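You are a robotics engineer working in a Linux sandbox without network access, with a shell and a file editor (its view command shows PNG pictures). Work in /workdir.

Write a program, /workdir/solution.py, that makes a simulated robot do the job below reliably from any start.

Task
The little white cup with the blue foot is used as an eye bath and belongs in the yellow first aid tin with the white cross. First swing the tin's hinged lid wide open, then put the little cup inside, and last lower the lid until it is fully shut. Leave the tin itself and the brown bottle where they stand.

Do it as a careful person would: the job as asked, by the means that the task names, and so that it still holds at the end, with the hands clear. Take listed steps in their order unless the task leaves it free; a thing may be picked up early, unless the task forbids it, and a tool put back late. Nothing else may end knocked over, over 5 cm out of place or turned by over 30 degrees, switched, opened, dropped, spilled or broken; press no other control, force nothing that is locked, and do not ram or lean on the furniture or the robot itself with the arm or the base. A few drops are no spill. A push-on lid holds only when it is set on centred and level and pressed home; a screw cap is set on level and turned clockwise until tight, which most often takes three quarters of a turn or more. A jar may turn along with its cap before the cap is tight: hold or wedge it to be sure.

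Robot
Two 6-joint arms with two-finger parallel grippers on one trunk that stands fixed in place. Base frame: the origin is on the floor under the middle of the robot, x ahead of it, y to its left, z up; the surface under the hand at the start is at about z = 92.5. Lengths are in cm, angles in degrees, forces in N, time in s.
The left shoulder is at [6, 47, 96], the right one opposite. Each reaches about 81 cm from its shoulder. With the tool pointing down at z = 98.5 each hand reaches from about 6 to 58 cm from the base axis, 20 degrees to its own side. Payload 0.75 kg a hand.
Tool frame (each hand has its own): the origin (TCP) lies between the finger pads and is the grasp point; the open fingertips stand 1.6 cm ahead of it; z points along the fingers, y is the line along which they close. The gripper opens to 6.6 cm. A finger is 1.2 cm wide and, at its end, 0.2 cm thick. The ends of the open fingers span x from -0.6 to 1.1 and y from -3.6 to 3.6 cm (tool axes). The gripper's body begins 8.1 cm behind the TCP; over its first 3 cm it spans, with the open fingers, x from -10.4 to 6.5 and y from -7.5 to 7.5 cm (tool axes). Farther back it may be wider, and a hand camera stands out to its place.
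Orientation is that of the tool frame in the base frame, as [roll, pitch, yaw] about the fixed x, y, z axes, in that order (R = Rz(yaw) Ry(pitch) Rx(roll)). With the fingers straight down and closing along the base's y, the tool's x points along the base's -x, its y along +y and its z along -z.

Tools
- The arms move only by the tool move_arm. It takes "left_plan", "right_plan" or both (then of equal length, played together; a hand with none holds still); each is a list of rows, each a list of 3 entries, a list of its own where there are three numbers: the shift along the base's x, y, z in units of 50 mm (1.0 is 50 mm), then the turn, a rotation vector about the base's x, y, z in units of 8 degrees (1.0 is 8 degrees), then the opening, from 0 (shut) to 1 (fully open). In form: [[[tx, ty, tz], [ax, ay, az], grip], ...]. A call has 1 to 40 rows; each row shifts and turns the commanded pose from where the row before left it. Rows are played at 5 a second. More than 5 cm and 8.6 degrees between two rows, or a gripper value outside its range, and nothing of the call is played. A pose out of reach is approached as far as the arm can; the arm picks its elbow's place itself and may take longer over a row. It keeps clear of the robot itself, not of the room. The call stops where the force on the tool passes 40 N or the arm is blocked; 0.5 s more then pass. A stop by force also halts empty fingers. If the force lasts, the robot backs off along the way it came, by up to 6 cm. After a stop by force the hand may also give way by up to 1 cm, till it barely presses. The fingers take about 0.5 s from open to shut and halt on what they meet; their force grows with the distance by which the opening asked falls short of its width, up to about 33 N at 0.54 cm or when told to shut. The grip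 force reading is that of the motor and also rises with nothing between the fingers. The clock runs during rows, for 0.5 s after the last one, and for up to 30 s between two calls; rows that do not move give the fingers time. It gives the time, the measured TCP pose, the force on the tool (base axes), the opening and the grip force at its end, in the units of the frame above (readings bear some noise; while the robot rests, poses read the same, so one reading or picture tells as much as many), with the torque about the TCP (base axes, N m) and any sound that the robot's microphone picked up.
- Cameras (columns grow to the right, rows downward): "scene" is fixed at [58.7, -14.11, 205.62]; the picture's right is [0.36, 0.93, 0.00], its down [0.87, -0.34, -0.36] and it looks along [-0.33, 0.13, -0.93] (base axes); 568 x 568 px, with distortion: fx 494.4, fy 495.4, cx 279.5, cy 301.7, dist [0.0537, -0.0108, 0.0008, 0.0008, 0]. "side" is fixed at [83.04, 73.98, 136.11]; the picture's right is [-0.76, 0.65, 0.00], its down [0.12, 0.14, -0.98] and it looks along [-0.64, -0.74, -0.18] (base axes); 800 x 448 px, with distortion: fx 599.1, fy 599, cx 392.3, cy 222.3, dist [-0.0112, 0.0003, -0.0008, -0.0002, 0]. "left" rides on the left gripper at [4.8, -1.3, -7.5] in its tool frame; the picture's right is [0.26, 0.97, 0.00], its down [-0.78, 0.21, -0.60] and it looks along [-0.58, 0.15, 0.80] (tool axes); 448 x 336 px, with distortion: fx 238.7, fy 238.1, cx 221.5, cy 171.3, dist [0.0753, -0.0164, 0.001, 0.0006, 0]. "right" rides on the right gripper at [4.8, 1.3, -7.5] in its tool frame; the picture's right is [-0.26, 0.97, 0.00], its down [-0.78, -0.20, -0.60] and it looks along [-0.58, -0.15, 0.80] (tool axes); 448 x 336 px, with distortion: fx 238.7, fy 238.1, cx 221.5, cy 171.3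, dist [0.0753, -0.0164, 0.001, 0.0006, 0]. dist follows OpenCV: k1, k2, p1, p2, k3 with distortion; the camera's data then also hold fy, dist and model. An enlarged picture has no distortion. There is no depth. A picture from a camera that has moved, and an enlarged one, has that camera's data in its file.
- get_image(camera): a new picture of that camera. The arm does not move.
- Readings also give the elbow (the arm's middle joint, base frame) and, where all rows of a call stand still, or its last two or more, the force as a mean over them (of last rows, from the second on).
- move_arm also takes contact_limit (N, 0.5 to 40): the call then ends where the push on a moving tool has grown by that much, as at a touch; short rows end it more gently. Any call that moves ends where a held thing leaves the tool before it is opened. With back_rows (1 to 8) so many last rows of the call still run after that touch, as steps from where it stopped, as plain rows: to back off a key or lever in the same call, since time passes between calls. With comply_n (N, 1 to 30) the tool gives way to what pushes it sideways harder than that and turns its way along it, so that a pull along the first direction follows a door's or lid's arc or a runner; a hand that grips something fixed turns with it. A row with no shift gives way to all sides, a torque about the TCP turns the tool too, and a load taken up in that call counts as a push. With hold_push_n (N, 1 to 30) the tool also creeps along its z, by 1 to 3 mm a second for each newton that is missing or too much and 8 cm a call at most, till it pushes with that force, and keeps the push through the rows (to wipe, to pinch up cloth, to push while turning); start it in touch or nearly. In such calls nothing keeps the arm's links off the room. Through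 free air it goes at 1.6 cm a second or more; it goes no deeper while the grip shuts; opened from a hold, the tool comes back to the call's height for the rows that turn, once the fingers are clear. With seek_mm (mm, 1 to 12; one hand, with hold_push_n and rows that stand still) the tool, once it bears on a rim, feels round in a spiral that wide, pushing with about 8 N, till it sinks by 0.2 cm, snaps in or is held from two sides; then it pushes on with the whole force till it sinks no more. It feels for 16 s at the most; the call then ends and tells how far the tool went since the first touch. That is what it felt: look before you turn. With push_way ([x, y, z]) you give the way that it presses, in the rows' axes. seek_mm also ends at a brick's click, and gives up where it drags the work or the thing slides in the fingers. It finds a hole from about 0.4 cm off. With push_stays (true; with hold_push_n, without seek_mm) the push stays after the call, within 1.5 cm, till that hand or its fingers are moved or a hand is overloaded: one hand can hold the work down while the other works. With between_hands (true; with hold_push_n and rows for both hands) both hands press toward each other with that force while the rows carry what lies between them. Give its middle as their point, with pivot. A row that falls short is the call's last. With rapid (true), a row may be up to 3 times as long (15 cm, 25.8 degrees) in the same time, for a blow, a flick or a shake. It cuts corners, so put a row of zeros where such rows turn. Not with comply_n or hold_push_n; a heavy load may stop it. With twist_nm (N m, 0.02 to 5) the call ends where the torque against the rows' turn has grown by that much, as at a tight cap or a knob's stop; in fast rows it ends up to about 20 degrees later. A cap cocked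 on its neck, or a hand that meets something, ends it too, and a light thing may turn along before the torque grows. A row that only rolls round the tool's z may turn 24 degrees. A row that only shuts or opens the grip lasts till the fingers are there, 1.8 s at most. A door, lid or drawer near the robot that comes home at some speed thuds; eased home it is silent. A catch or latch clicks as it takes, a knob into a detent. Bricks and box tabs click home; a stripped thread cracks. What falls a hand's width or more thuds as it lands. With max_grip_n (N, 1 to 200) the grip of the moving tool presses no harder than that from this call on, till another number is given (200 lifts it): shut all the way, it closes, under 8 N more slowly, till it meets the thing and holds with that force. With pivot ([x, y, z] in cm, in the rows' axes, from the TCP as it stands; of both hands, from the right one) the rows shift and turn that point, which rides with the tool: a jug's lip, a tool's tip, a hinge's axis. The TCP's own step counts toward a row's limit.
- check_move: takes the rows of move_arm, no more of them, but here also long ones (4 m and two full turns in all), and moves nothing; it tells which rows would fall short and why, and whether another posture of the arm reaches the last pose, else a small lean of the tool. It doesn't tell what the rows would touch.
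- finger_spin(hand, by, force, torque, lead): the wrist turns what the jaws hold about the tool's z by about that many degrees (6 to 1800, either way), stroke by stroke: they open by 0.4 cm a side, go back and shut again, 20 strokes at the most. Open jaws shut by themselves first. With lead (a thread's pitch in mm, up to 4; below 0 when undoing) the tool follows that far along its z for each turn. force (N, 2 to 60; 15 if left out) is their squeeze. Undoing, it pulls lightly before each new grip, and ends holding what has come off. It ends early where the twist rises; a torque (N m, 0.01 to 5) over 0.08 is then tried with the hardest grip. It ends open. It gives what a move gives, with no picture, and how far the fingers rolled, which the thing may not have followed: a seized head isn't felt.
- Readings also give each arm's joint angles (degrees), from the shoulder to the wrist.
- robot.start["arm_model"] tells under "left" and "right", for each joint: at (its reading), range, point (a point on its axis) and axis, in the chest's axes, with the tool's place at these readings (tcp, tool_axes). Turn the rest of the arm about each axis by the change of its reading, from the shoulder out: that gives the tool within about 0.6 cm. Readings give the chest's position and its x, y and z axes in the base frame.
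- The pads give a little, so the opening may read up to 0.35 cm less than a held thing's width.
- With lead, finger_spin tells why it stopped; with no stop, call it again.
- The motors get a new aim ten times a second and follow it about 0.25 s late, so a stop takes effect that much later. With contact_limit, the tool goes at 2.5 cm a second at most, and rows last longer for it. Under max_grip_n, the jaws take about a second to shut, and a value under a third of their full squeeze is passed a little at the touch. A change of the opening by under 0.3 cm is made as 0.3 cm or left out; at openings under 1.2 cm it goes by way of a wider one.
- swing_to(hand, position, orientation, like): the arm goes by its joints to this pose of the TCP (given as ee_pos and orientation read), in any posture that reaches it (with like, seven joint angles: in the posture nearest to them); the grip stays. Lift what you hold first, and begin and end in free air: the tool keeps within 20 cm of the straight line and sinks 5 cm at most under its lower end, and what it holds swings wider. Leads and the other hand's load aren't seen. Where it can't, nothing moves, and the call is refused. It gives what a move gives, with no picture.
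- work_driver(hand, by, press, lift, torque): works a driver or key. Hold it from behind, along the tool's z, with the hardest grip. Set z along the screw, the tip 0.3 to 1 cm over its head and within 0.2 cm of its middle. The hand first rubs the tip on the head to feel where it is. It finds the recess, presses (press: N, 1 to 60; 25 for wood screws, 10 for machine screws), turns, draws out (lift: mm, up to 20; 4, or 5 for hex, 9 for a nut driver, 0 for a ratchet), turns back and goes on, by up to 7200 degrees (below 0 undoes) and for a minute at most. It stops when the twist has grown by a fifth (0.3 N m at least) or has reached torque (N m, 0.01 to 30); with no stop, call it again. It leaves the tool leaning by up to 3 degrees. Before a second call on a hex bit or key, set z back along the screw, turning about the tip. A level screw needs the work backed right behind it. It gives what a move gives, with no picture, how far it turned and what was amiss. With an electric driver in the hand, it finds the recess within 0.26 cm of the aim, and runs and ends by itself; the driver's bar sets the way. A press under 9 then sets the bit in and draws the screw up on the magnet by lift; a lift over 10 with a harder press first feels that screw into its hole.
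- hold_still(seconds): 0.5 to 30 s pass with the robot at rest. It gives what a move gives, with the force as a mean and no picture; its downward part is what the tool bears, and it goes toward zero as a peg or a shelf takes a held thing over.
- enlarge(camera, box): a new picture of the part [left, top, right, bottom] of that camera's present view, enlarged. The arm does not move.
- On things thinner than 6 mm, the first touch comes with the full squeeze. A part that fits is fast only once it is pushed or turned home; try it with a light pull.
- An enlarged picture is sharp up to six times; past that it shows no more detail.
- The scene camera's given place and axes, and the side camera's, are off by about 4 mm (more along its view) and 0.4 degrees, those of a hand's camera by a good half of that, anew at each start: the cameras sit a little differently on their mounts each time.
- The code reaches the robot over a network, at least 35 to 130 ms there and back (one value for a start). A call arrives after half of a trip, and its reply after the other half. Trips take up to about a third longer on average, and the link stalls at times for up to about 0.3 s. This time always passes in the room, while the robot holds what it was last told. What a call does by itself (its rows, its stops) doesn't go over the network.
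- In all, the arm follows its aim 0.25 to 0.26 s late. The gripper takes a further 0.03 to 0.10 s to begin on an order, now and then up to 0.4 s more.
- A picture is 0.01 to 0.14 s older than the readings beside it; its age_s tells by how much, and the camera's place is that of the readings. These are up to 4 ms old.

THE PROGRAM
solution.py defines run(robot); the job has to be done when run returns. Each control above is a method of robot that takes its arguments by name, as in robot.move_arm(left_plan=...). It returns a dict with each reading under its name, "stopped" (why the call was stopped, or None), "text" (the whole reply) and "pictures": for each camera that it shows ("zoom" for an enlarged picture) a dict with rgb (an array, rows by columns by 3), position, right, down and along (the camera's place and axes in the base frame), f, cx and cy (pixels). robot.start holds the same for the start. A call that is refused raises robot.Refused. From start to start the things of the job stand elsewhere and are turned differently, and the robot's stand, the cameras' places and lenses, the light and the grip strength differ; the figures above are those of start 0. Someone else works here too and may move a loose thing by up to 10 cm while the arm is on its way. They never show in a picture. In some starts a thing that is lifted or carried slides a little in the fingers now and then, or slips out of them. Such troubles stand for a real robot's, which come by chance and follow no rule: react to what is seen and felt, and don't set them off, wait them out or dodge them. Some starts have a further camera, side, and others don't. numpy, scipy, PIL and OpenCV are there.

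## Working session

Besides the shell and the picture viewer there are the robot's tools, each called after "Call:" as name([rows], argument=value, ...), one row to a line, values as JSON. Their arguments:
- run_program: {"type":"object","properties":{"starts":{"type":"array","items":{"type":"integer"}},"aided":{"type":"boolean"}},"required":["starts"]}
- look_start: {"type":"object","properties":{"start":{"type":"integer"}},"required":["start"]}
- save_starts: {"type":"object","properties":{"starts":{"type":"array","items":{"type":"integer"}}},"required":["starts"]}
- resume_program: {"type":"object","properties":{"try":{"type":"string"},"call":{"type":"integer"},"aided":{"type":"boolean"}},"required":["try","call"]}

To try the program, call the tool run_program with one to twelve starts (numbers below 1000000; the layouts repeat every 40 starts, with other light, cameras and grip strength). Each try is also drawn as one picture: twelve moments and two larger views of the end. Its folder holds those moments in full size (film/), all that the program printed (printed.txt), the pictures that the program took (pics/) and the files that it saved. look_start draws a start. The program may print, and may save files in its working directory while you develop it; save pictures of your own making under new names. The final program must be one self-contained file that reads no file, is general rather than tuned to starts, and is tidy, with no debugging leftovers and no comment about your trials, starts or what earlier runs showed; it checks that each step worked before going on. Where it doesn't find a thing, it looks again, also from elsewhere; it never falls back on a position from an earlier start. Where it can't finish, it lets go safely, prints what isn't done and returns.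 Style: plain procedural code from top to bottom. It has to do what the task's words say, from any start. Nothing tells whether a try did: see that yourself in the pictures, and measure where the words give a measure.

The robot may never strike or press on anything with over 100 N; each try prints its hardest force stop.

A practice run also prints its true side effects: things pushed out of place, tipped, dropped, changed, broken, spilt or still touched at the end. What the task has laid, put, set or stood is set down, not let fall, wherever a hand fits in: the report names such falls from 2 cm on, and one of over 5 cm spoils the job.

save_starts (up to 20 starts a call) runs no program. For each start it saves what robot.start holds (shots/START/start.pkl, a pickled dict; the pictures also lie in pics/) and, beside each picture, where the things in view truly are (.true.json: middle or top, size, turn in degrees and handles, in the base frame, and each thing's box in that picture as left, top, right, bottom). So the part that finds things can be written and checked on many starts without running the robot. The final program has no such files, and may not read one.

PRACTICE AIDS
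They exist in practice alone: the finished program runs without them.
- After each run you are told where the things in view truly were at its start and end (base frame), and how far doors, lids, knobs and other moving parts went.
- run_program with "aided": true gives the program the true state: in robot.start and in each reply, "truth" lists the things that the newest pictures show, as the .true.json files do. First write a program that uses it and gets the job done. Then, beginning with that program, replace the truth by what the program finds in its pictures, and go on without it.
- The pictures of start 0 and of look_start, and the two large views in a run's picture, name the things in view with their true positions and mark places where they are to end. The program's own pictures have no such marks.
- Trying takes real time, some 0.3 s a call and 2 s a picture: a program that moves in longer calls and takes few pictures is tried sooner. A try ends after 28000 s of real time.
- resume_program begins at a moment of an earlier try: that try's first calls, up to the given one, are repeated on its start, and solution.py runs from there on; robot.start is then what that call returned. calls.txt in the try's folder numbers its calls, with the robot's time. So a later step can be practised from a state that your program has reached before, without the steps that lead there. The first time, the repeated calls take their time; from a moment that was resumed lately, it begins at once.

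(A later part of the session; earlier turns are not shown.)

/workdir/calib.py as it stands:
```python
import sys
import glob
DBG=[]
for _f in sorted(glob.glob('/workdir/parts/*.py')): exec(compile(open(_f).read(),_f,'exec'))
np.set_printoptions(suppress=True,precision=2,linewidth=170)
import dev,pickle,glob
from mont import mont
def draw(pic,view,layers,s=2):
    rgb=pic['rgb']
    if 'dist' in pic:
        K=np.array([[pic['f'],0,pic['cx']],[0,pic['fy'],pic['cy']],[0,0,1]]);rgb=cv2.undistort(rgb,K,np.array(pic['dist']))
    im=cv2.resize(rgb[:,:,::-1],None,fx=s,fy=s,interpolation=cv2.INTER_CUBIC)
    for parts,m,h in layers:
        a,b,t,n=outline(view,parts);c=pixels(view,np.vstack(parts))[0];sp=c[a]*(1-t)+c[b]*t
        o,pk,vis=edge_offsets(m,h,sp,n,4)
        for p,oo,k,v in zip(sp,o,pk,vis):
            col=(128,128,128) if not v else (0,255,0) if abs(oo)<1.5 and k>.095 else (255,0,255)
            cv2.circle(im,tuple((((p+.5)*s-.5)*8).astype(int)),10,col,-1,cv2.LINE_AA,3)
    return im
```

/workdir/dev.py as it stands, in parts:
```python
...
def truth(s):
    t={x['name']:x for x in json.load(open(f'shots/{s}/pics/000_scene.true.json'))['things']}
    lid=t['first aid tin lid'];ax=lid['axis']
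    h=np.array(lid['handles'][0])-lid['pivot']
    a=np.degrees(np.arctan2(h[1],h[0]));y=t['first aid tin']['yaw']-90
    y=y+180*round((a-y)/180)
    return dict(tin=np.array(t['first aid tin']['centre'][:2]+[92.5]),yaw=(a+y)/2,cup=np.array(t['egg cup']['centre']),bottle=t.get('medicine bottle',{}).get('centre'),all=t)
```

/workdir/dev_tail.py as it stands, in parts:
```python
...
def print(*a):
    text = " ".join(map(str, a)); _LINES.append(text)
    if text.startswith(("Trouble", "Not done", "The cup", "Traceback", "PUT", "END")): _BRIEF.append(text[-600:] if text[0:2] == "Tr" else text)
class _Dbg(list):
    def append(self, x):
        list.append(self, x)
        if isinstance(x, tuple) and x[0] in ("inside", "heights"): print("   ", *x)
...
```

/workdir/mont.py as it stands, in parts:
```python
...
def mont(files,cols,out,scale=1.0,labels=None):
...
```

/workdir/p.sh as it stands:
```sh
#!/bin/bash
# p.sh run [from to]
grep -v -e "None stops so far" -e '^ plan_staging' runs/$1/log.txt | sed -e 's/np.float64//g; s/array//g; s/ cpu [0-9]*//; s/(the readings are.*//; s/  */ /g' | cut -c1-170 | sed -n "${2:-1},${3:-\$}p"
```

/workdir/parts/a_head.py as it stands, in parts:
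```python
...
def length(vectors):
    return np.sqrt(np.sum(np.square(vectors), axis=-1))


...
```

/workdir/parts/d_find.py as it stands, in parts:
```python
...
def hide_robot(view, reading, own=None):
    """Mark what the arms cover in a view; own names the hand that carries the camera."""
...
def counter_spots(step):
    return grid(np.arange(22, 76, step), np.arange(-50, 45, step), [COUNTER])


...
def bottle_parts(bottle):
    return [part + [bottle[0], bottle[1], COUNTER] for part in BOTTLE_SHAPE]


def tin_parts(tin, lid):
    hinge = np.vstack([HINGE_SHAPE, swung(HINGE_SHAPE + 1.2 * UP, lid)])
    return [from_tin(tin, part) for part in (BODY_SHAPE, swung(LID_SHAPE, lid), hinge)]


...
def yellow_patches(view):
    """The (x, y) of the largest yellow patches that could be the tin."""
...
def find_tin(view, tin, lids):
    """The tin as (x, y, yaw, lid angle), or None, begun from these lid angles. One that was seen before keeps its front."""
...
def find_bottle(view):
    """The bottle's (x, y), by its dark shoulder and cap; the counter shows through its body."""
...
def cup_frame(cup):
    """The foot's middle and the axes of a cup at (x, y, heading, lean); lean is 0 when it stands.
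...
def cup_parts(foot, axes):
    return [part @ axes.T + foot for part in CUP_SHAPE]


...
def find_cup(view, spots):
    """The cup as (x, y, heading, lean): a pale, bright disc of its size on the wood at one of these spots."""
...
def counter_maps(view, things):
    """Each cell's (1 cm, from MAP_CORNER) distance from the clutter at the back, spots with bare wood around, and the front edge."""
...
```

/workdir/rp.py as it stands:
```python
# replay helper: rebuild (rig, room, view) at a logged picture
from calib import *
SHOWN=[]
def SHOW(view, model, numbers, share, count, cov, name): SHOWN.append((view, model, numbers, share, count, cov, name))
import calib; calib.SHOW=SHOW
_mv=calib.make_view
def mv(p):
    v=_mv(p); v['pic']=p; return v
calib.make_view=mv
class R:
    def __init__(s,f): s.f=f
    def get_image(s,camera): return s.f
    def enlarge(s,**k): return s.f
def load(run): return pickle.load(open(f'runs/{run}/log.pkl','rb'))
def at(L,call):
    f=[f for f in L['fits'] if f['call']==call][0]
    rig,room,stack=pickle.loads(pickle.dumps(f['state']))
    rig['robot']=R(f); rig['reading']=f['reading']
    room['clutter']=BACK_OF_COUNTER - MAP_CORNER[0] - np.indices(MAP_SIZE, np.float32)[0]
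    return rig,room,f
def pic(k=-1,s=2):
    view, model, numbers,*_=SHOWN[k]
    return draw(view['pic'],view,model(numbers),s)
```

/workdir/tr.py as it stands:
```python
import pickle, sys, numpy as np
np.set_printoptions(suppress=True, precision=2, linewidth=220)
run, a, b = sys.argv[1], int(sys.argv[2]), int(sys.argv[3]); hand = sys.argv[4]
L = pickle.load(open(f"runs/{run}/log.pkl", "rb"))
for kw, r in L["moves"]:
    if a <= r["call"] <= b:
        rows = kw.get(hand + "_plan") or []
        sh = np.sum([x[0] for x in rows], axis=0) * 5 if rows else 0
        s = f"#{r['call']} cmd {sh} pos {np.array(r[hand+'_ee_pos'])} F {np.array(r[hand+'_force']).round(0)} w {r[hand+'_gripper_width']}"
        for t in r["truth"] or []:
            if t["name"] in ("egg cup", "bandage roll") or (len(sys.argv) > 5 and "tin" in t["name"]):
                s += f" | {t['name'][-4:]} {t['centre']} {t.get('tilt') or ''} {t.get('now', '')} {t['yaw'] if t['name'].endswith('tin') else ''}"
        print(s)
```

```bash
cd /workdir && export OMP_NUM_THREADS=1 && cat > t_slide.py <<'EOF'
import pickle,glob,numpy as np,sys
from scipy.spatial.transform import Rotation as R
np.set_printoptions(suppress=True,precision=2,linewidth=200)
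for run in sorted(sum([glob.glob(f'runs/{p}*') for p in sys.argv[1:]],[])):
    try: L=pickle.load(open(run+'/log.pkl','rb'))
    except Exception: continue
    prev=None; out=[]; held=0; t0=None
    for kw,r in L['moves']:
        (k,rows),=kw.items(); h=k[:-5]
        cup=[t for t in r['truth'] or [] if t['name']=='egg cup']
        p=np.array(r[h+'_ee_pos']);A=R.from_euler('xyz',r[h+'_orientation'],degrees=True).as_matrix();w=r[h+'_gripper_width']
        if rows[-1][2]==0 and cup and np.linalg.norm(cup[0]['centre']-p)<7 and w>0.03:
            c=(np.array(cup[0]['centre'])-p)@A
            if prev is None: t0=r['time']
            elif abs(w-prev[1])>0.06 or (np.linalg.norm(c-prev[0])>0.5 and len(rows)<8): out.append(f"#{r['call']} t+{r['time']-t0:.0f} w {prev[1]}->{w} d {(c-prev[0])@A.T} tilt {prev[2]}->{cup[0].get('tilt')} rows {len(rows)} z {cup[0]['centre'][2]}")
            prev=(c,w,cup[0].get('tilt'),r['time'])
        elif prev is not None and (rows[-1][2]>0 or w<=0.03):
            out.append(f"end #{r['call']} held {prev[3]-t0:.0f}s w {prev[1]}->{w} {'LOST z %s'%(cup[0]['centre'] if cup else '?') if rows[-1][2]==0 else ''}"); prev=None
    print(run[5:], ' | '.join(out))
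EOF
python3 t_slide.py 016 017 019 020 | cut -c1-700
```

```text
017_start1 
017_start19 end #173 held 38s w 4.1->6.21  | end #263 held 44s w 4.32->5.43 
017_start33 end #213 held 56s w 0.53->1.64 
017_start8 #117 t+1 w 0.7->0.55 d [ 0.56  0.04 -0.31] tilt 1->7 rows 1 z 95.3 | #118 t+2 w 0.55->0.47 d [ 0.23  0.06 -0.07] tilt 7->12 rows 1 z 96.2 | end #162 held 54s w 0.47->1.57 
019_start40 #142 t+1 w 0.6->0.48 d [ 0.34  0.32 -0.21] tilt 0->6 rows 1 z 95.3 | end #185 held 50s w 0.38->1.48 
019_start41 end #151 held 44s w 0.48->1.58 
019_start42 end #220 held 118s w 0.54->1.62 
019_start46 #171 t+17 w 0.29->0.22 d [ 0.46  0.18 -0.08] tilt 6->12 rows 33 z 113.9 | end #201 held 44s w 0.21->1.31 
019_start51 end #105 held 6s w 0.55->0.0 LOST z [36.9, -25.5, 94.6] | #154 t+19 w 0.45->0.17 d [ 2.05 -0.45 -0.44] tilt 87->25 rows 38 z 110.4 | end #196 held 68s w 0.15->2.25  | end #242 held 2s w 0.53->0.0 LOST z [43.4, -10.6, 95.1] | end #271 held 1s w 0.35->0.0 LOST z [43.8, -10.9, 95.2] | end #398 held 68s w 0.54->2.64  | end #513 held 83s w 0.29->2.38  | #582 t+23 w 4.24->4.18 d [0.03 0.08 0.32] tilt 0->13 rows 40 z 114.0 | end #608 held 48s w 4.14->6.23 
019_start54 end #254 held 37s w 0.52->2.61  | #300 t+1 w 0.49->0.35 d [ 0.46 -0.1  -0.17] tilt 1->8 rows 1 z 95.5 | end #340 held 44s w 0.35->1.45 
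019_start63 end #199 held 71s w 0.21->2.31  | end #284 held 46s w 0.49->1.61 
019_start65 end #160 held 61s w 4.23->6.34  | #220 t+1 w 0.56->0.49 d [-0.21 -0.19 -0.2 ] tilt 2->4 rows 1 z 97.5 | end #265 held 51s w 0.48->1.56 
019_start69 end #195 held 42s w 4.37->6.47  | #234 t+1 w 0.53->0.43 d [ 0.42 -0.16 -0.26] tilt 0->7 rows 1 z 95.6 | end #286 held 54s w 0.4->1.5 
019_start70 #187 t+28 w 4.38->4.29 d [-0.24 -0.07 -0.08] tilt 3->2 rows 1 z 101.2 | end #208 held 50s w 4.29->6.37  | end #295 held 44s w 0.42->1.5 
019_start75 end #133 held 51s w 4.3->6.4  | end #234 held 56s w 0.4->1.5 
019_start77 #105 t+1 w 0.72->0.62 d [ 0.08 -0.23 -0.06] tilt 4->5 rows 1 z 96.4 | end #146 held 62s w 0.6->1.7 
020_start123 end #138 held 71s w 0.46->1.56 
020_start124 end #157 held 60s w 0.56->1.65 
020_start125 end #144 held 54s w 0.29->1.4 
020_start129 #125 t+16 w 0.42->0.14 d [-0.25  0.6  -0.79] tilt 2->12 rows 22 z 113.2 | end #126 held 16s w 0.14->0.0 LOST z [19.9, -32.1, 5.1]
020_start130 #119 t+1 w 0.66->0.57 d [ 0.15  0.17 -0.06] tilt 0->2 rows 1 z 95.4 | end #146 held 41s w 0.57->1.68 
020_start132 end #151 held 51s w 0.53->1.63 
020_start133 
020_start135 end #140 held 57s w 4.28->5.38 
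020_start136 end #152 held 74s w 0.54->1.62 
020_start137 end #151 held 60s w 0.55->1.64 
020_start138 end #168 held 82s w 0.51->2.61  | end #252 held 40s w 0.59->1.64 
020_start140 #122 t+22 w 4.32->4.26 d [-0.16  0.35  0.2 ] tilt 0->5 rows 40 z 104.9 | end #152 held 54s w 4.19->6.27  | #206 t+18 w 0.33->0.23 d [ 0.19  0.17 -0.05] tilt 3->5 rows 23 z 115.9 | end #238 held 53s w 0.2->1.32 
```

Call:
save_starts(starts=[133,200,201,202,203,204,205,206,207,208,209,210,211,212,213,214,215,216,217,218])

```text
shots/133: start.pkl, pics/000_scene.true.json, pics/000_right.true.json, pics/000_left.true.json, pics/000_side.true.json
shots/200: start.pkl, pics/000_scene.true.json, pics/000_right.true.json, pics/000_left.true.json, pics/000_side.true.json
shots/201: start.pkl, pics/000_scene.true.json, pics/000_right.true.json, pics/000_left.true.json, pics/000_side.true.json
shots/202: start.pkl, pics/000_scene.true.json, pics/000_right.true.json, pics/000_left.true.json, pics/000_side.true.json
shots/203: start.pkl, pics/000_scene.true.json, pics/000_right.true.json, pics/000_left.true.json, pics/000_side.true.json
shots/204: start.pkl, pics/000_scene.true.json, pics/000_right.true.json, pics/000_left.true.json, pics/000_side.true.json
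shots/205: start.pkl, pics/000_scene.true.json, pics/000_right.true.json, pics/000_left.true.json, pics/000_side.true.json
shots/206: start.pkl, pics/000_scene.true.json, pics/000_right.true.json, pics/000_left.true.json, pics/000_side.true.json
shots/207: start.pkl, pics/000_scene.true.json, pics/000_right.true.json, pics/000_left.true.json, pics/000_side.true.json
shots/208: start.pkl, pics/000_scene.true.json, pics/000_right.true.json, pics/000_left.true.json, pics/000_side.true.json
shots/209: start.pkl, pics/000_scene.true.json, pics/000_right.true.json, pics/000_left.true.json, pics/000_side.true.json
shots/210: start.pkl, pics/000_scene.true.json, pics/000_right.true.json, pics/000_left.true.json, pics/000_side.true.json
shots/211: start.pkl, pics/000_scene.true.json, pics/000_right.true.json, pics/000_left.true.json, pics/000_side.true.json
shots/212: start.pkl, pics/000_scene.true.json, pics/000_right.true.json, pics/000_left.true.json, pics/000_side.true.json
shots/213: start.pkl, pics/000_scene.true.json, pics/000_right.true.json, pics/000_left.true.json, pics/000_side.true.json
shots/214: start.pkl, pics/000_scene.true.json, pics/000_right.true.json, pics/000_left.true.json, pics/000_side.true.json
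shots/215: start.pkl, pics/000_scene.true.json, pics/000_right.true.json, pics/000_left.true.json, pics/000_side.true.json
shots/216: start.pkl, pics/000_scene.true.json, pics/000_right.true.json, pics/000_left.true.json, pics/000_side.true.json
shots/217: start.pkl, pics/000_scene.true.json, pics/000_right.true.json, pics/000_left.true.json, pics/000_side.true.json
shots/218: start.pkl, pics/000_scene.true.json, pics/000_right.true.json, pics/000_left.true.json, pics/000_side.true.json
```

```bash
cd /workdir; for r in 123 136; do grep -n -B7 -A7 "^Trouble" runs/020_start$r/log.txt | sed -e 's/np.float64//g; s/array//g; s/ cpu [0-9]*//; s/(the readings are.*//; s/  */ /g' | cut -c1-170; echo; done
```

```text
66- plan_staging t=158.7 #105 +0 offset [-1.14 -0.72 2.43] room 5.0
67- TRUE egg cup (34.5, 23.2, 116.4, 6) #106
68- TRUE egg cup (34.2, 24.0, 114.2, 5) #107
69- travel t=174.7 #107 +2 left off 0.32 at [ 35.55 22.06 116.81] hpr(43,51,6)
70- FIT 14 grip [-0.21 -0.81 0.06 -0. 0.14] share 0.94 51/57 39/39 sd [0.5 0.4 0.1 0. 0. ] #108
71- FIT 15 tin [-0.06 0.06 0. 0. 0. 0.02 97.02] share 0.00 0/3 0/0 0/0 sd [2.9 2.9 3.5 1.2 1.2 0.8 1. ] #108
72-set_cup_down RAISED the hand camera doesn't show the tin where it was seen t=174.7 #108 
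73:Trouble: the hand camera doesn't show the tin where it was seen
74- plan_staging t=174.7 #108 +0 offset [ 0.01 -0. -0.01] room 5.0
75- creep t=179.1 #109 +1 off 0.21 at [ 35.43 22.25 116.96] hpr(44,51,7)
76- plan_lowering t=179.1 #109 +0 cost 1.0 [ 0. 16.63 4.88 -1.38 0.21 0.29 -0.12 -0.01] foot [ 35.13 23.92 100.29]
77- plan_staging t=179.1 #109 +0 offset [-4.02 -5.73 4.02] room 5.3
78- TRUE egg cup (31.6, 19.1, 116.8, 4) #110
79- TRUE egg cup (31.6, 18.6, 115.8, 4) #111
80- travel t=190.6 #111 +2 left off 0.17 at [ 32. 16.57 118.59] hpr(18,51,3)

68- TRUE egg cup (31.3, 10.4, 113.8, 10) #114
69- TRUE egg cup (32.0, 10.0, 109.8, 12) #115
70- TRUE egg cup (31.6, 10.1, 110.8, 14) #116
71- travel t=190.8 #116 +3 left off 0.25 at [ 30.65 12.51 114.41] hpr(-150,58,17)
72- FIT 14 grip [ 1.2 -1.09 0.12 0.08 0.04] share 0.77 46/62 24/29 sd [0.7 0.5 0.1 0. 0. ] #117
73- FIT 15 tin [-0.3 -0.84 -0.3 -0.04 0.07 0.05 96.91] share 0.90 26/29 0/0 sd [1.4 1.5 2. 0.8 0.8 0.6 1. ] #117
74-set_cup_down RAISED the hand camera doesn't show the tin where it was seen t=190.8 #117 
75:Trouble: the hand camera doesn't show the tin where it was seen
76- plan_staging t=190.8 #117 +0 offset [-0.02 -0.19 0.12] room 3.0
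77- creep t=194.6 #118 +1 off 0.13 at [ 30.56 12.3 114.29] hpr(-150,58,17)
78- plan_lowering t=194.6 #118 +0 cost 2.9 [ 2.89 -141.94 2.12 -4.31 0.51 3.1 0.01 -0.16] foot [ 37.17 23.98 100.58]
79- plan_staging t=194.6 #118 +0 offset [ -4.2 -12.71 2.12] room 4.4
80- TRUE egg cup (32.8, 10.2, 114.1, 8) #119
81- TRUE egg cup (32.8, 10.1, 113.4, 7) #120
82- travel t=204.9 #120 +2 left off 0.32 at [ 31.63 12.13 117.25] hpr(-138,51,6)
```

```bash
cd /workdir && ./p.sh 020_start138 | grep -v "^ FIT" | sed -n 20,110p
```

```text
 TRUE first aid tin lid (14.5,) #54
 creep t=74.3 #54 +23 off 0.15 at [ 49.85 -2.97 112.36] hpr(74,-3,-98)
 TRUE first aid tin (56.4, 7.0, 99.5, 0, 25.0) #55
 TRUE first aid tin lid (38.3,) #68
 TRUE first aid tin lid (59.1,) #73
 TRUE first aid tin lid (80.3,) #81
 TRUE first aid tin lid (90.9,) #83
 TRUE first aid tin lid (96.7,) #84
 TRUE first aid tin lid (96.9,) #85
 TRUE first aid tin (56.4, 7.1, 99.5, 0, 24.0) #85
 creep t=101.5 #89 +4 off 0.25 at [ 44.96 2.56 119.26] hpr(74,-3,-98)
 creep t=103.4 #90 +1 off 0.20 at [ 44.87 2.08 119.61] hpr(74,-3,-98)
open_lid t=103.4 #90 +77 
 TRUE first aid tin lid (97.7,) #91
 travel t=116.2 #93 +3 right off 0.51 at [ 30.06 -47.02 115.81] hpr(-166,90,-166)
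survey t=116.2 #95 +3 tin [ 55.47 6.62 293.99] lid 97.6 cup [ 60.31 -17.9 -0.09 0. ] inside False bottle [ 62.79 -25.67] spots 94 edge 26.0
 plan_carrying t=116.2 #95 +0 cost 3.8 right w0.6 p40 s3 spin 0 seats 3 [49.07 3.78 99.9 ]
 travel t=146.7 #97 +2 right off 0.40 at [ 52.32 -16.2 102.43] hpr(-3,40,-4)
 set_gap t=149.0 #99 +1 2.69
 creep t=153.1 #104 +5 off 0.17 at [ 57.29 -15.7 100.65] hpr(-3,40,-4)
 creep t=157.2 #110 +5 off 0.07 at [ 59.97 -15.82 98.4 ] hpr(-3,40,-4)
 creep t=158.1 #112 +1 off 0.06 at [ 59.97 -15.82 98.4 ] hpr(-3,40,-4)
 TRUE egg cup (61.4, -17.5, 95.1, 1) #113
 set_gap t=159.7 #113 +1 0.55
 TRUE egg cup (61.4, -17.4, 99.7, 1) #117
 creep t=162.8 #117 +4 off 0.46 at [ 59.97 -15.82 103.4 ] hpr(-3,40,-4)
 TRUE egg cup (61.4, -16.1, 104.0, 3) #119
 creep t=166.9 #121 +3 off 0.66 at [ 60.12 -12.9 106.27] hpr(-3,40,-4)
pick_cup t=166.9 #121 +22 
 plan_lowering t=166.9 #121 +0 cost 2.5 [ 0.84 51.31 4.51 3.57 0.46 -6.52 -0.15 -0.05] foot [ 49.07 3.78 100.56]
 TRUE egg cup (40.0, -3.0, 111.9, 4) #122
 TRUE egg cup (40.1, -2.7, 112.2, 5) #123
 travel t=178.6 #123 +2 right off 0.53 at [ 38.34 -2.72 114.94] hpr(52,38,1)
 TRUE egg cup (43.9, -0.1, 112.0, 6) #127
 creep t=183.4 #128 +4 off 0.10 at [ 42.25 0.95 116.13] hpr(52,38,1)
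 TRUE egg cup (48.7, 3.3, 112.3, 6) #132
 creep t=187.6 #133 +4 off 0.15 at [ 47.24 4.36 116.12] hpr(52,38,1)
 plan_lowering t=187.6 #134 +0 cost 2.3 [ 0.54 48.67 4.42 3.5 0.31 -7.36 -0.27 -0.35] foot [ 49.07 3.78 100.4 ]
 TRUE egg cup (50.2, 4.0, 108.9, 5) #135
 NOTE 195.1 stopped in row 1 (right hand): the force on the tool passed its limit at 40 N 
creep RAISED the right arm was stopped (stopped in row 1 (right hand): the force on the tool passed its limit at 40 N 
set_cup_down RAISED the right arm was stopped (stopped in row 1 (right hand): the force on the tool passed its limit at 40 N 
Trouble: the right arm was stopped (stopped in row 1 (right hand): the force on the tool passed its limit at 40 N 
 TRUE egg cup (46.9, 1.6, 112.6, 5) #138
 TRUE egg cup (43.8, -0.5, 114.8, 5) #140
 creep t=200.8 #140 +5 off 0.40 at [ 41.36 -0.34 118.28] hpr(48,40,-0)
 plan_lowering t=200.8 #140 +0 cost 6.0 [ 53.86 -270. -0.02 0.02 0.1 -0.01 0.01 0.01] foot [ 42. -12. 92.55]
 TRUE egg cup (41.3, -12.3, 106.2, 3) #141
 TRUE egg cup (42.3, -12.1, 104.0, 3) #142
 travel t=214.9 #142 +2 right off 0.39 at [ 39.87 -12.47 107.2 ] hpr(87,41,-5)
 TRUE egg cup (42.3, -11.9, 100.3, 3) #148
 TRUE egg cup (42.4, -11.9, 96.6, 4) #154
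 TRUE egg cup (42.4, -11.8, 96.3, 4) #155
 TRUE egg cup (42.2, -11.9, 96.1, 4) #156
 TRUE egg cup (42.3, -11.9, 95.9, 4) #157
 TRUE egg cup (42.2, -11.9, 95.6, 4) #158
 TRUE egg cup (42.3, -11.9, 95.3, 4) #159
 TRUE egg cup (42.4, -11.9, 95.2, 3) #160
 TRUE egg cup (42.4, -11.9, 95.2, 4) #161
 TRUE egg cup (42.4, -11.9, 95.3, 4) #162
 TRUE egg cup (42.3, -11.9, 95.3, 5) #163
 TRUE egg cup (42.2, -11.9, 95.3, 6) #165
 TRUE egg cup (42.2, -11.9, 95.3, 7) #167
 heights [5.4 5.12 4.8 4.59 4.39 4.14 3.79 3.76 3.76 3.76 3.75 3.75 3.76 3.76]
 TRUE egg cup (42.7, -12.0, 95.2, 2) #168
PUT right w0.6 p40 s3 c6.0 cup z 95.3 tilt 7 off [ -7.8 -16.2] roll tilts [None, None, None] -> cup z 95.2 tilt 2 off [ -7.3 -16.3] roll tilts [None, None, None]
 set_gap t=243.5 #168 +1 2.61
 creep t=253.7 #181 +13 off 0.15 at [ 39.8 -12.43 104.66] hpr(85,41,-7)
 creep t=255.9 #182 +1 off 0.19 at [ 39.82 -12.35 104.67] hpr(86,41,-7)
set_cup_down t=255.9 #182 +40 
 TRUE egg cup (42.7, -12.0, 95.1, 0) #183
 travel t=263.9 #184 +2 right off 0.50 at [ 30.06 -47.02 115.81] hpr(-166,90,-166)
 set_gap t=265.5 #185 +1 6.59
survey t=265.5 #187 +3 tin [ 55.47 6.62 294.01] lid 97.6 cup [ 41.67 -12.48 -0.79 0. ] inside False bottle [ 62.79 -25.67] spots 85 edge 26.0
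 plan_carrying t=265.5 #187 +0 cost 3.8 right w0.6 p40 s3 spin 0 seats 3 [49.07 3.77 99.9 ]
 travel t=302.6 #189 +2 right off 0.11 at [ 33.66 -10.39 102.28] hpr(-3,40,-4)
 set_gap t=305.2 #191 +1 2.69
 creep t=317.0 #206 +15 off 0.17 at [ 38.67 -10.24 100.65] hpr(-3,40,-4)
 creep t=323.4 #215 +8 off 0.09 at [ 41.35 -10.4 98.4 ] hpr(-3,40,-4)
 creep t=324.3 #217 +1 off 0.15 at [ 41.35 -10.4 98.4 ] hpr(-3,40,-4)
 TRUE egg cup (42.6, -12.0, 95.1, 1) #218
 set_gap t=325.9 #218 +1 0.59
 TRUE egg cup (42.6, -11.9, 98.3, 1) #221
 creep t=329.0 #222 +4 off 0.18 at [ 41.35 -10.4 103.4 ] hpr(-3,40,-4)
 TRUE egg cup (42.6, -11.8, 100.5, 1) #223
 creep t=331.5 #224 +1 off 0.11 at [ 41.35 -10.25 104.26] hpr(-3,40,-4)
pick_cup t=331.5 #224 +33 
 plan_lowering t=331.5 #224 +0 cost 2.9 [ 0. 53.99 4.4 3.91 0.54 -6.5 -0.33 0.03] foot [ 49.07 3.77 100.64]
 TRUE egg cup (40.2, -3.8, 113.1, 5) #225
 TRUE egg cup (40.4, -3.5, 112.4, 5) #226
 travel t=341.9 #226 +2 right off 0.60 at [ 38.57 -3.2 114.69] hpr(55,38,2)
```

```bash
cd /workdir && export OMP_NUM_THREADS=1; python3 tr.py 020_start138 128 138 right | cut -c1-130; grep -n "NOTE" runs/020_start138/log.txt | cut -c1-100; python3 - <<'EOF'
import pickle,glob,numpy as np
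np.set_printoptions(suppress=True,precision=1,linewidth=200)
# highest force readings per run with no stop
for run in sorted(glob.glob('runs/020*')):
    L=pickle.load(open(run+'/log.pkl','rb'))
    F=[(np.linalg.norm(r[list(kw)[0][:-5]+'_force']),r['call'],r[list(kw)[0][:-5]+'_joint angles'][2]) for kw,r in L['moves']]
    F.sort(reverse=True); print(run[5:],[(round(a),b,round(c)) for a,b,c in F[:6]])
EOF
```

```text
#128 cmd [1.1  0.82 0.14] pos [ 43.29   1.09 115.24] F [-14. -19. -13.] w 0.51 |  cup [44.9, 0.7, 112.1] 6   | roll [50.0, 4.3, 96
#130 cmd [1.27 0.83 0.04] pos [ 44.67   1.96 115.3 ] F [-15. -19. -14.] w 0.51 |  cup [46.2, 1.6, 112.1] 6   | roll [50.0, 4.3, 96
#131 cmd [1.16 0.79 0.02] pos [ 45.77   2.6  115.23] F [-18. -20. -15.] w 0.51 |  cup [47.3, 2.2, 112.0] 7   | roll [50.0, 4.3, 96
#132 cmd [1.33 0.99 0.13] pos [ 47.13   3.67 115.51] F [-20. -22. -15.] w 0.51 |  cup [48.7, 3.3, 112.3] 6   | roll [50.0, 4.3, 96
#133 cmd [ 1.24  0.75 -0.11] pos [ 48.49   4.47 115.36] F [4. 4. 6.] w 0.51 |  cup [50.1, 4.1, 112.2] 7   | roll [50.0, 4.3, 96.4]
#135 cmd [-0.41 -0.39 -0.86] pos [ 48.75   4.57 112.12] F [5. 6. 5.] w 0.51 |  cup [50.2, 4.0, 108.9] 5   | roll [50.0, 4.3, 96.4]
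#136 cmd [-1.58 -1.2   1.39] pos [ 47.8    3.61 111.86] F [22. 27. 14.] w 0.51 |  cup [49.2, 3.0, 108.6] 5   | roll [50.0, 4.3, 96
#137 cmd [-0.63 -0.24  1.65] pos [ 47.26   3.41 113.05] F [ 2.  1. -9.] w 0.51 |  cup [48.7, 2.8, 109.8] 4   | roll [50.0, 4.3, 96
#138 cmd [-1.66 -1.25  1.86] pos [ 45.46   2.12 115.83] F [20. 23. 15.] w 0.51 |  cup [46.9, 1.6, 112.6] 5   | roll [50.0, 4.3, 96
83:    NOTE 195.1 stopped in row 1 (right hand): the force on the tool passed its limit at 40 N (the
173:    NOTE 382.0 stopped in row 1 (right hand): the force on the tool passed its limit at 40 N (th
202:    NOTE 439.6 None heard: thud #313
020_start123 [(27, 95, 0), (25, 165, 0), (25, 93, 0), (24, 94, 0), (24, 153, 0), (24, 92, 0)]
020_start124 [(32, 143, 0), (30, 124, 0), (30, 146, 0), (29, 171, 0), (29, 144, 0), (29, 125, 0)]
020_start125 [(34, 130, 0), (33, 129, 0), (32, 54, 0), (32, 135, 0), (32, 143, 0), (31, 64, 0)]
020_start129 [(29, 180, 0), (29, 648, 0), (28, 582, 0), (28, 446, 0), (28, 548, 0), (28, 379, 0)]
020_start130 [(32, 133, 0), (31, 158, 0), (30, 156, 0), (30, 145, 0), (30, 128, 0), (30, 125, 0)]
020_start132 [(33, 232, 0), (32, 137, 0), (31, 170, 0), (31, 231, 0), (30, 126, 0), (30, 145, 0)]
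020_start133 [(17, 89, 0), (17, 177, 0), (17, 156, 0), (17, 147, 0), (17, 176, 0), (16, 118, 0)]
020_start135 [(34, 122, 0), (33, 123, 0), (33, 125, 0), (32, 124, 0), (32, 120, 0), (31, 102, 0)]
020_start136 [(37, 112, 0), (34, 113, 0), (34, 111, 0), (30, 106, 0), (30, 105, 0), (29, 103, 0)]
020_start137 [(31, 136, 0), (30, 135, 0), (29, 117, 0), (29, 219, 0), (29, 137, 0), (29, 119, 0)]
020_start138 [(40, 238, 0), (39, 269, 0), (38, 266, 0), (37, 136, 0), (37, 255, 0), (37, 241, 0)]
020_start140 [(34, 204, 0), (32, 220, 0), (31, 221, 0), (31, 123, 0), (31, 127, 0), (31, 218, 0)]
```

```bash
cd /workdir && cat t_find.py; cat mont.py; ls -la --time-style=full-iso shots/133/start.pkl shots/218/start.pkl
```

```text
from calib import *
W={}
for s in range(60):
    d=pickle.load(open(f'shots/{s}/start.pkl','rb'));t=dev.truth(s)
    v=make_view(d['pictures']['scene']);hide_robot(v,d)
    tin=find_tin(v,0);cup=find_cup(v);b=find_bottle(v)
    bare=bare_counter(v,tin_parts(tin,0)+(cup_parts(*cup_frame(cup)) if cup is not None else [])+(bottle_parts(b) if b is not None else []))
    W[s]=dict(tin=np.r_[t['tin'][:2],t['yaw']],cup=np.r_[t['cup'][:2],0,0],bottle=b,bare=bare)
pickle.dump(W,open('worlds.pkl','wb'))
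import sys,cv2,numpy as np
def mont(files,cols,out,scale=1.0,labels=None):
    ims=[cv2.imread(f) if isinstance(f,str) else f for f in files]
    h=max(i.shape[0] for i in ims);w=max(i.shape[1] for i in ims)
    rows=(len(ims)+cols-1)//cols
    M=np.zeros((rows*h,cols*w,3),np.uint8)
    for k,i in enumerate(ims):
        i=i.copy()
        if labels: cv2.putText(i,str(labels[k]),(5,25),0,0.8,(255,0,255),2)
        M[k//cols*h:k//cols*h+i.shape[0],k%cols*w:k%cols*w+i.shape[1]]=i
    if scale!=1: M=cv2.resize(M,None,fx=scale,fy=scale,interpolation=cv2.INTER_AREA)
    cv2.imwrite(out,M)
if __name__=='__main__':
    mont(sys.argv[4:],int(sys.argv[2]),sys.argv[1],float(sys.argv[3]),[f.split('/')[-1][:-4] for f in sys.argv[4:]])
-rw-r--r-- 1 agent agent 2951700 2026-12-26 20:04:37.152186028 +0000 shots/133/start.pkl
-rw-r--r-- 1 agent agent 2951698 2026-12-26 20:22:34.909683569 +0000 shots/218/start.pkl
```

```bash
cd /workdir && export OMP_NUM_THREADS=1
cat > t_all.py <<'EOF'
# perception on every saved start
from rp import *
import os,time
from multiprocessing import Pool
def one(s):
    d=pickle.load(open(f'shots/{s}/start.pkl','rb'));t=dev.truth(s)
    v=mv(d['pictures']['scene']);hide_robot(v,d)
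    SHOWN.clear()
    tin=find_tin(v,None,(0,)); share=SHOWN[-1][3] if SHOWN else 0
    cup=find_cup(v,counter_spots(0.6));b=find_bottle(v)
    e=[np.inf if tin is None else length(tin[:2]-t['tin'][:2]), np.inf if tin is None else abs((tin[2]-t['yaw']+90)%180-90),
       np.inf if cup is None else length(cup[:2]-t['cup'][:2])+(cup[3]>0)*50,
       (0 if b is None else -1) if t['bottle'] is None else np.inf if b is None else length(b-t['bottle'][:2])]
    edge=None
    if tin is not None:
        things=tin_parts(tin[:3],0)+([] if b is None else bottle_parts(b))+([] if cup is None else cup_parts(*cup_frame(cup)))
        c,free,edge=counter_maps(v,things); edge=(edge,len(free))
    return s,np.array(e),share,edge
if __name__=='__main__':
    S=sorted(int(x) for x in os.listdir('shots')) if len(sys.argv)<2 else [int(a) for a in sys.argv[1:]]
    with Pool(2) as P: R_=P.map(one,S)
    for s,e,share,edge in R_:
        if e[0]>2 or e[1]>2 or e[2]>2 or e[3]>2 or share<0.8 or edge is None or edge[1]<15 or len(sys.argv)>1: print(s,e,round(share,2),edge)
    print('n',len(R_),'median',np.median([r[1] for r in R_],axis=0))
EOF
time python3 t_all.py; python3 mont.py v/m.png 7 0.35 shots/133/pics/000_scene.png shots/2??/pics/000_scene.png
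```

```text
2 [0.75 0.01 0.57 0.5 ] 0.7 (np.float64(32.0), 61)
4 [0.91 1.84 1.03 0.92] 0.67 (np.float64(31.0), 53)
10 [1.19 0.36 0.75 0.65] 0.79 (np.float64(33.0), 54)
14 [ 0.44  0.11  0.65 -1.  ] 0.77 (np.float64(27.0), 131)
16 [0.97 0.61 0.66 0.6 ] 0.76 (np.float64(26.0), 104)
17 [0.77 1.21 0.75 0.68] 0.78 (np.float64(35.0), 50)
19 [0.81 0.53 1.08  inf] 0.72 (np.float64(31.0), 22)
26 [1.8  0.04 1.66 1.58] 0.79 (np.float64(29.0), 57)
29 [ 0.48  1.57  0.87 -1.  ] 0.7 (np.float64(37.0), 40)
34 [ 0.17  0.05  0.35 -1.  ] 0.78 (np.float64(32.0), 39)
38 [0.67 0.41 1.27 1.12] 0.75 (np.float64(36.0), 31)
40 [0.58 0.12 0.4  0.28] 0.71 (np.float64(26.0), 88)
42 [0.69 0.55 1.05  inf] 0.7 (np.float64(32.0), 38)
48 [0.8  0.23 0.8  0.71] 0.8 (np.float64(31.0), 71)
50 [1.15 0.22 1.24 1.26] 0.79 (np.float64(31.0), 45)
52 [0.87 0.33 0.54 0.22] 0.76 (np.float64(42.0), 24)
54 [0.44 0.33 0.33 0.  ] 0.79 (np.float64(27.0), 110)
55 [ 0.83  0.6   0.55 -1.  ] 0.73 (np.float64(27.0), 78)
57 [0.8  0.31 0.56 0.67] 0.64 (np.float64(34.0), 23)
59 [0.56 0.12 0.63 0.6 ] 0.74 (np.float64(31.0), 39)
133 [22.72 34.87  0.74  0.63] 0.67 (np.float64(22.0), 113)
201 [ 0.91  0.18  1.14 -1.  ] 0.79 (np.float64(31.0), 71)
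202 [0.34 0.14 0.31 0.3 ] 0.78 (np.float64(31.0), 59)
203 [ 0.66  0.47  0.69 -1.  ] 0.79 (np.float64(27.0), 64)
205 [1.04 0.07 0.79 0.68] 0.75 (np.float64(27.0), 44)
207 [0.67 0.22 0.48 0.63] 0.8 (np.float64(27.0), 38)
208 [0.26 0.29 0.48 0.44] 0.72 (np.float64(32.0), 42)
209 [0.31 0.15 0.47 0.31] 0.72 (np.float64(36.0), 50)
210 [0.09 0.14 0.08 0.13] 0.72 (np.float64(31.0), 58)
214 [ 1.16  0.17  1.11 -1.  ] 0.73 (np.float64(26.0), 84)
216 [0.9  0.28 0.59 0.75] 0.76 (np.float64(26.0), 104)
217 [0.71 0.55 0.35 0.28] 0.71 (np.float64(37.0), 62)
218 [0.79 0.01 0.71 0.69] 0.64 (np.float64(27.0), 92)
n 80 median [0.71 0.25 0.62 0.44]
real	0m57.320s
user	1m46.268s
sys	0m0.877s
```

View /workdir/v/m.png

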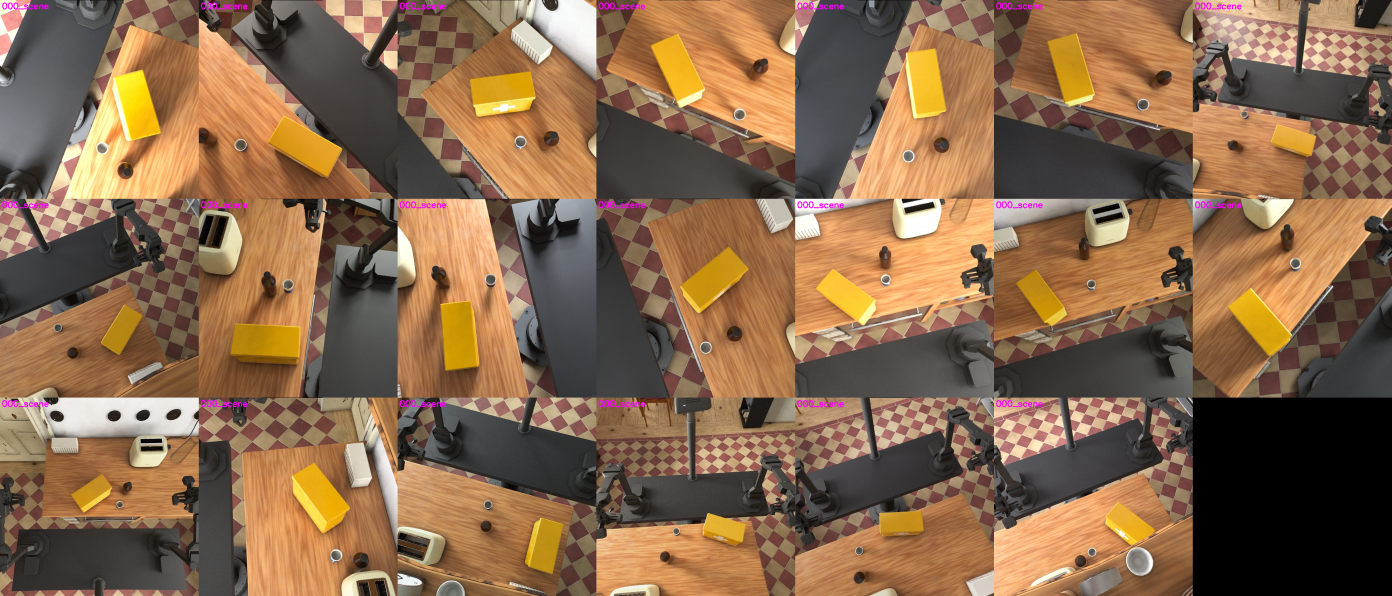

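```bash
cd /workdir && export OMP_NUM_THREADS=1; cat > t14.py <<'EOF'
from rp import *
d=pickle.load(open('shots/133/start.pkl','rb'));v=mv(d['pictures']['scene']);hide_robot(v,d)
rgb=d['pictures']['scene']['rgb']
for p in [(380,300),(350,250),(342,310),(260,480),(300,370),(240,540),(450,450),(400,130)]:
    print(p,rgb[p[1],p[0]],'yellow %.2f pale %.2f'%(v['yellow'][p[1],p[0]],v['pale'][p[1],p[0]]))
print(list(yellow_patches(v)))
L=load('020_start133'); ims=[(np.dstack([v['yellow']]*3)*330).clip(0,255).astype(np.uint8)]
for c in ('left','right','side'): ims.append(d['pictures'][c]['rgb'][:,:568,::-1])
ims.append(cv2.imread('runs/020_start133/fit02_tin.jpg'))
mont(ims,3,'v/m.png',0.7)
EOF
python3 t14.py
```

```text
(380, 300) [255 225   0] yellow 0.75 pale 0.00
(350, 250) [254 245  46] yellow 0.75 pale 0.17
(342, 310) [254 255 241] yellow 0.15 pale 0.90
(260, 480) [255 210 130] yellow 0.35 pale 0.49
(300, 370) [255 255 180] yellow 0.56 pale 0.68
(240, 540) [255 254 183] yellow 0.51 pale 0.69
(450, 450) [253 202 123] yellow 0.33 pale 0.47
(400, 130) [246 169 100] yellow 0.27 pale 0.39
[array([ 33.09, -18.31]), array([40.76,  4.08])]
```

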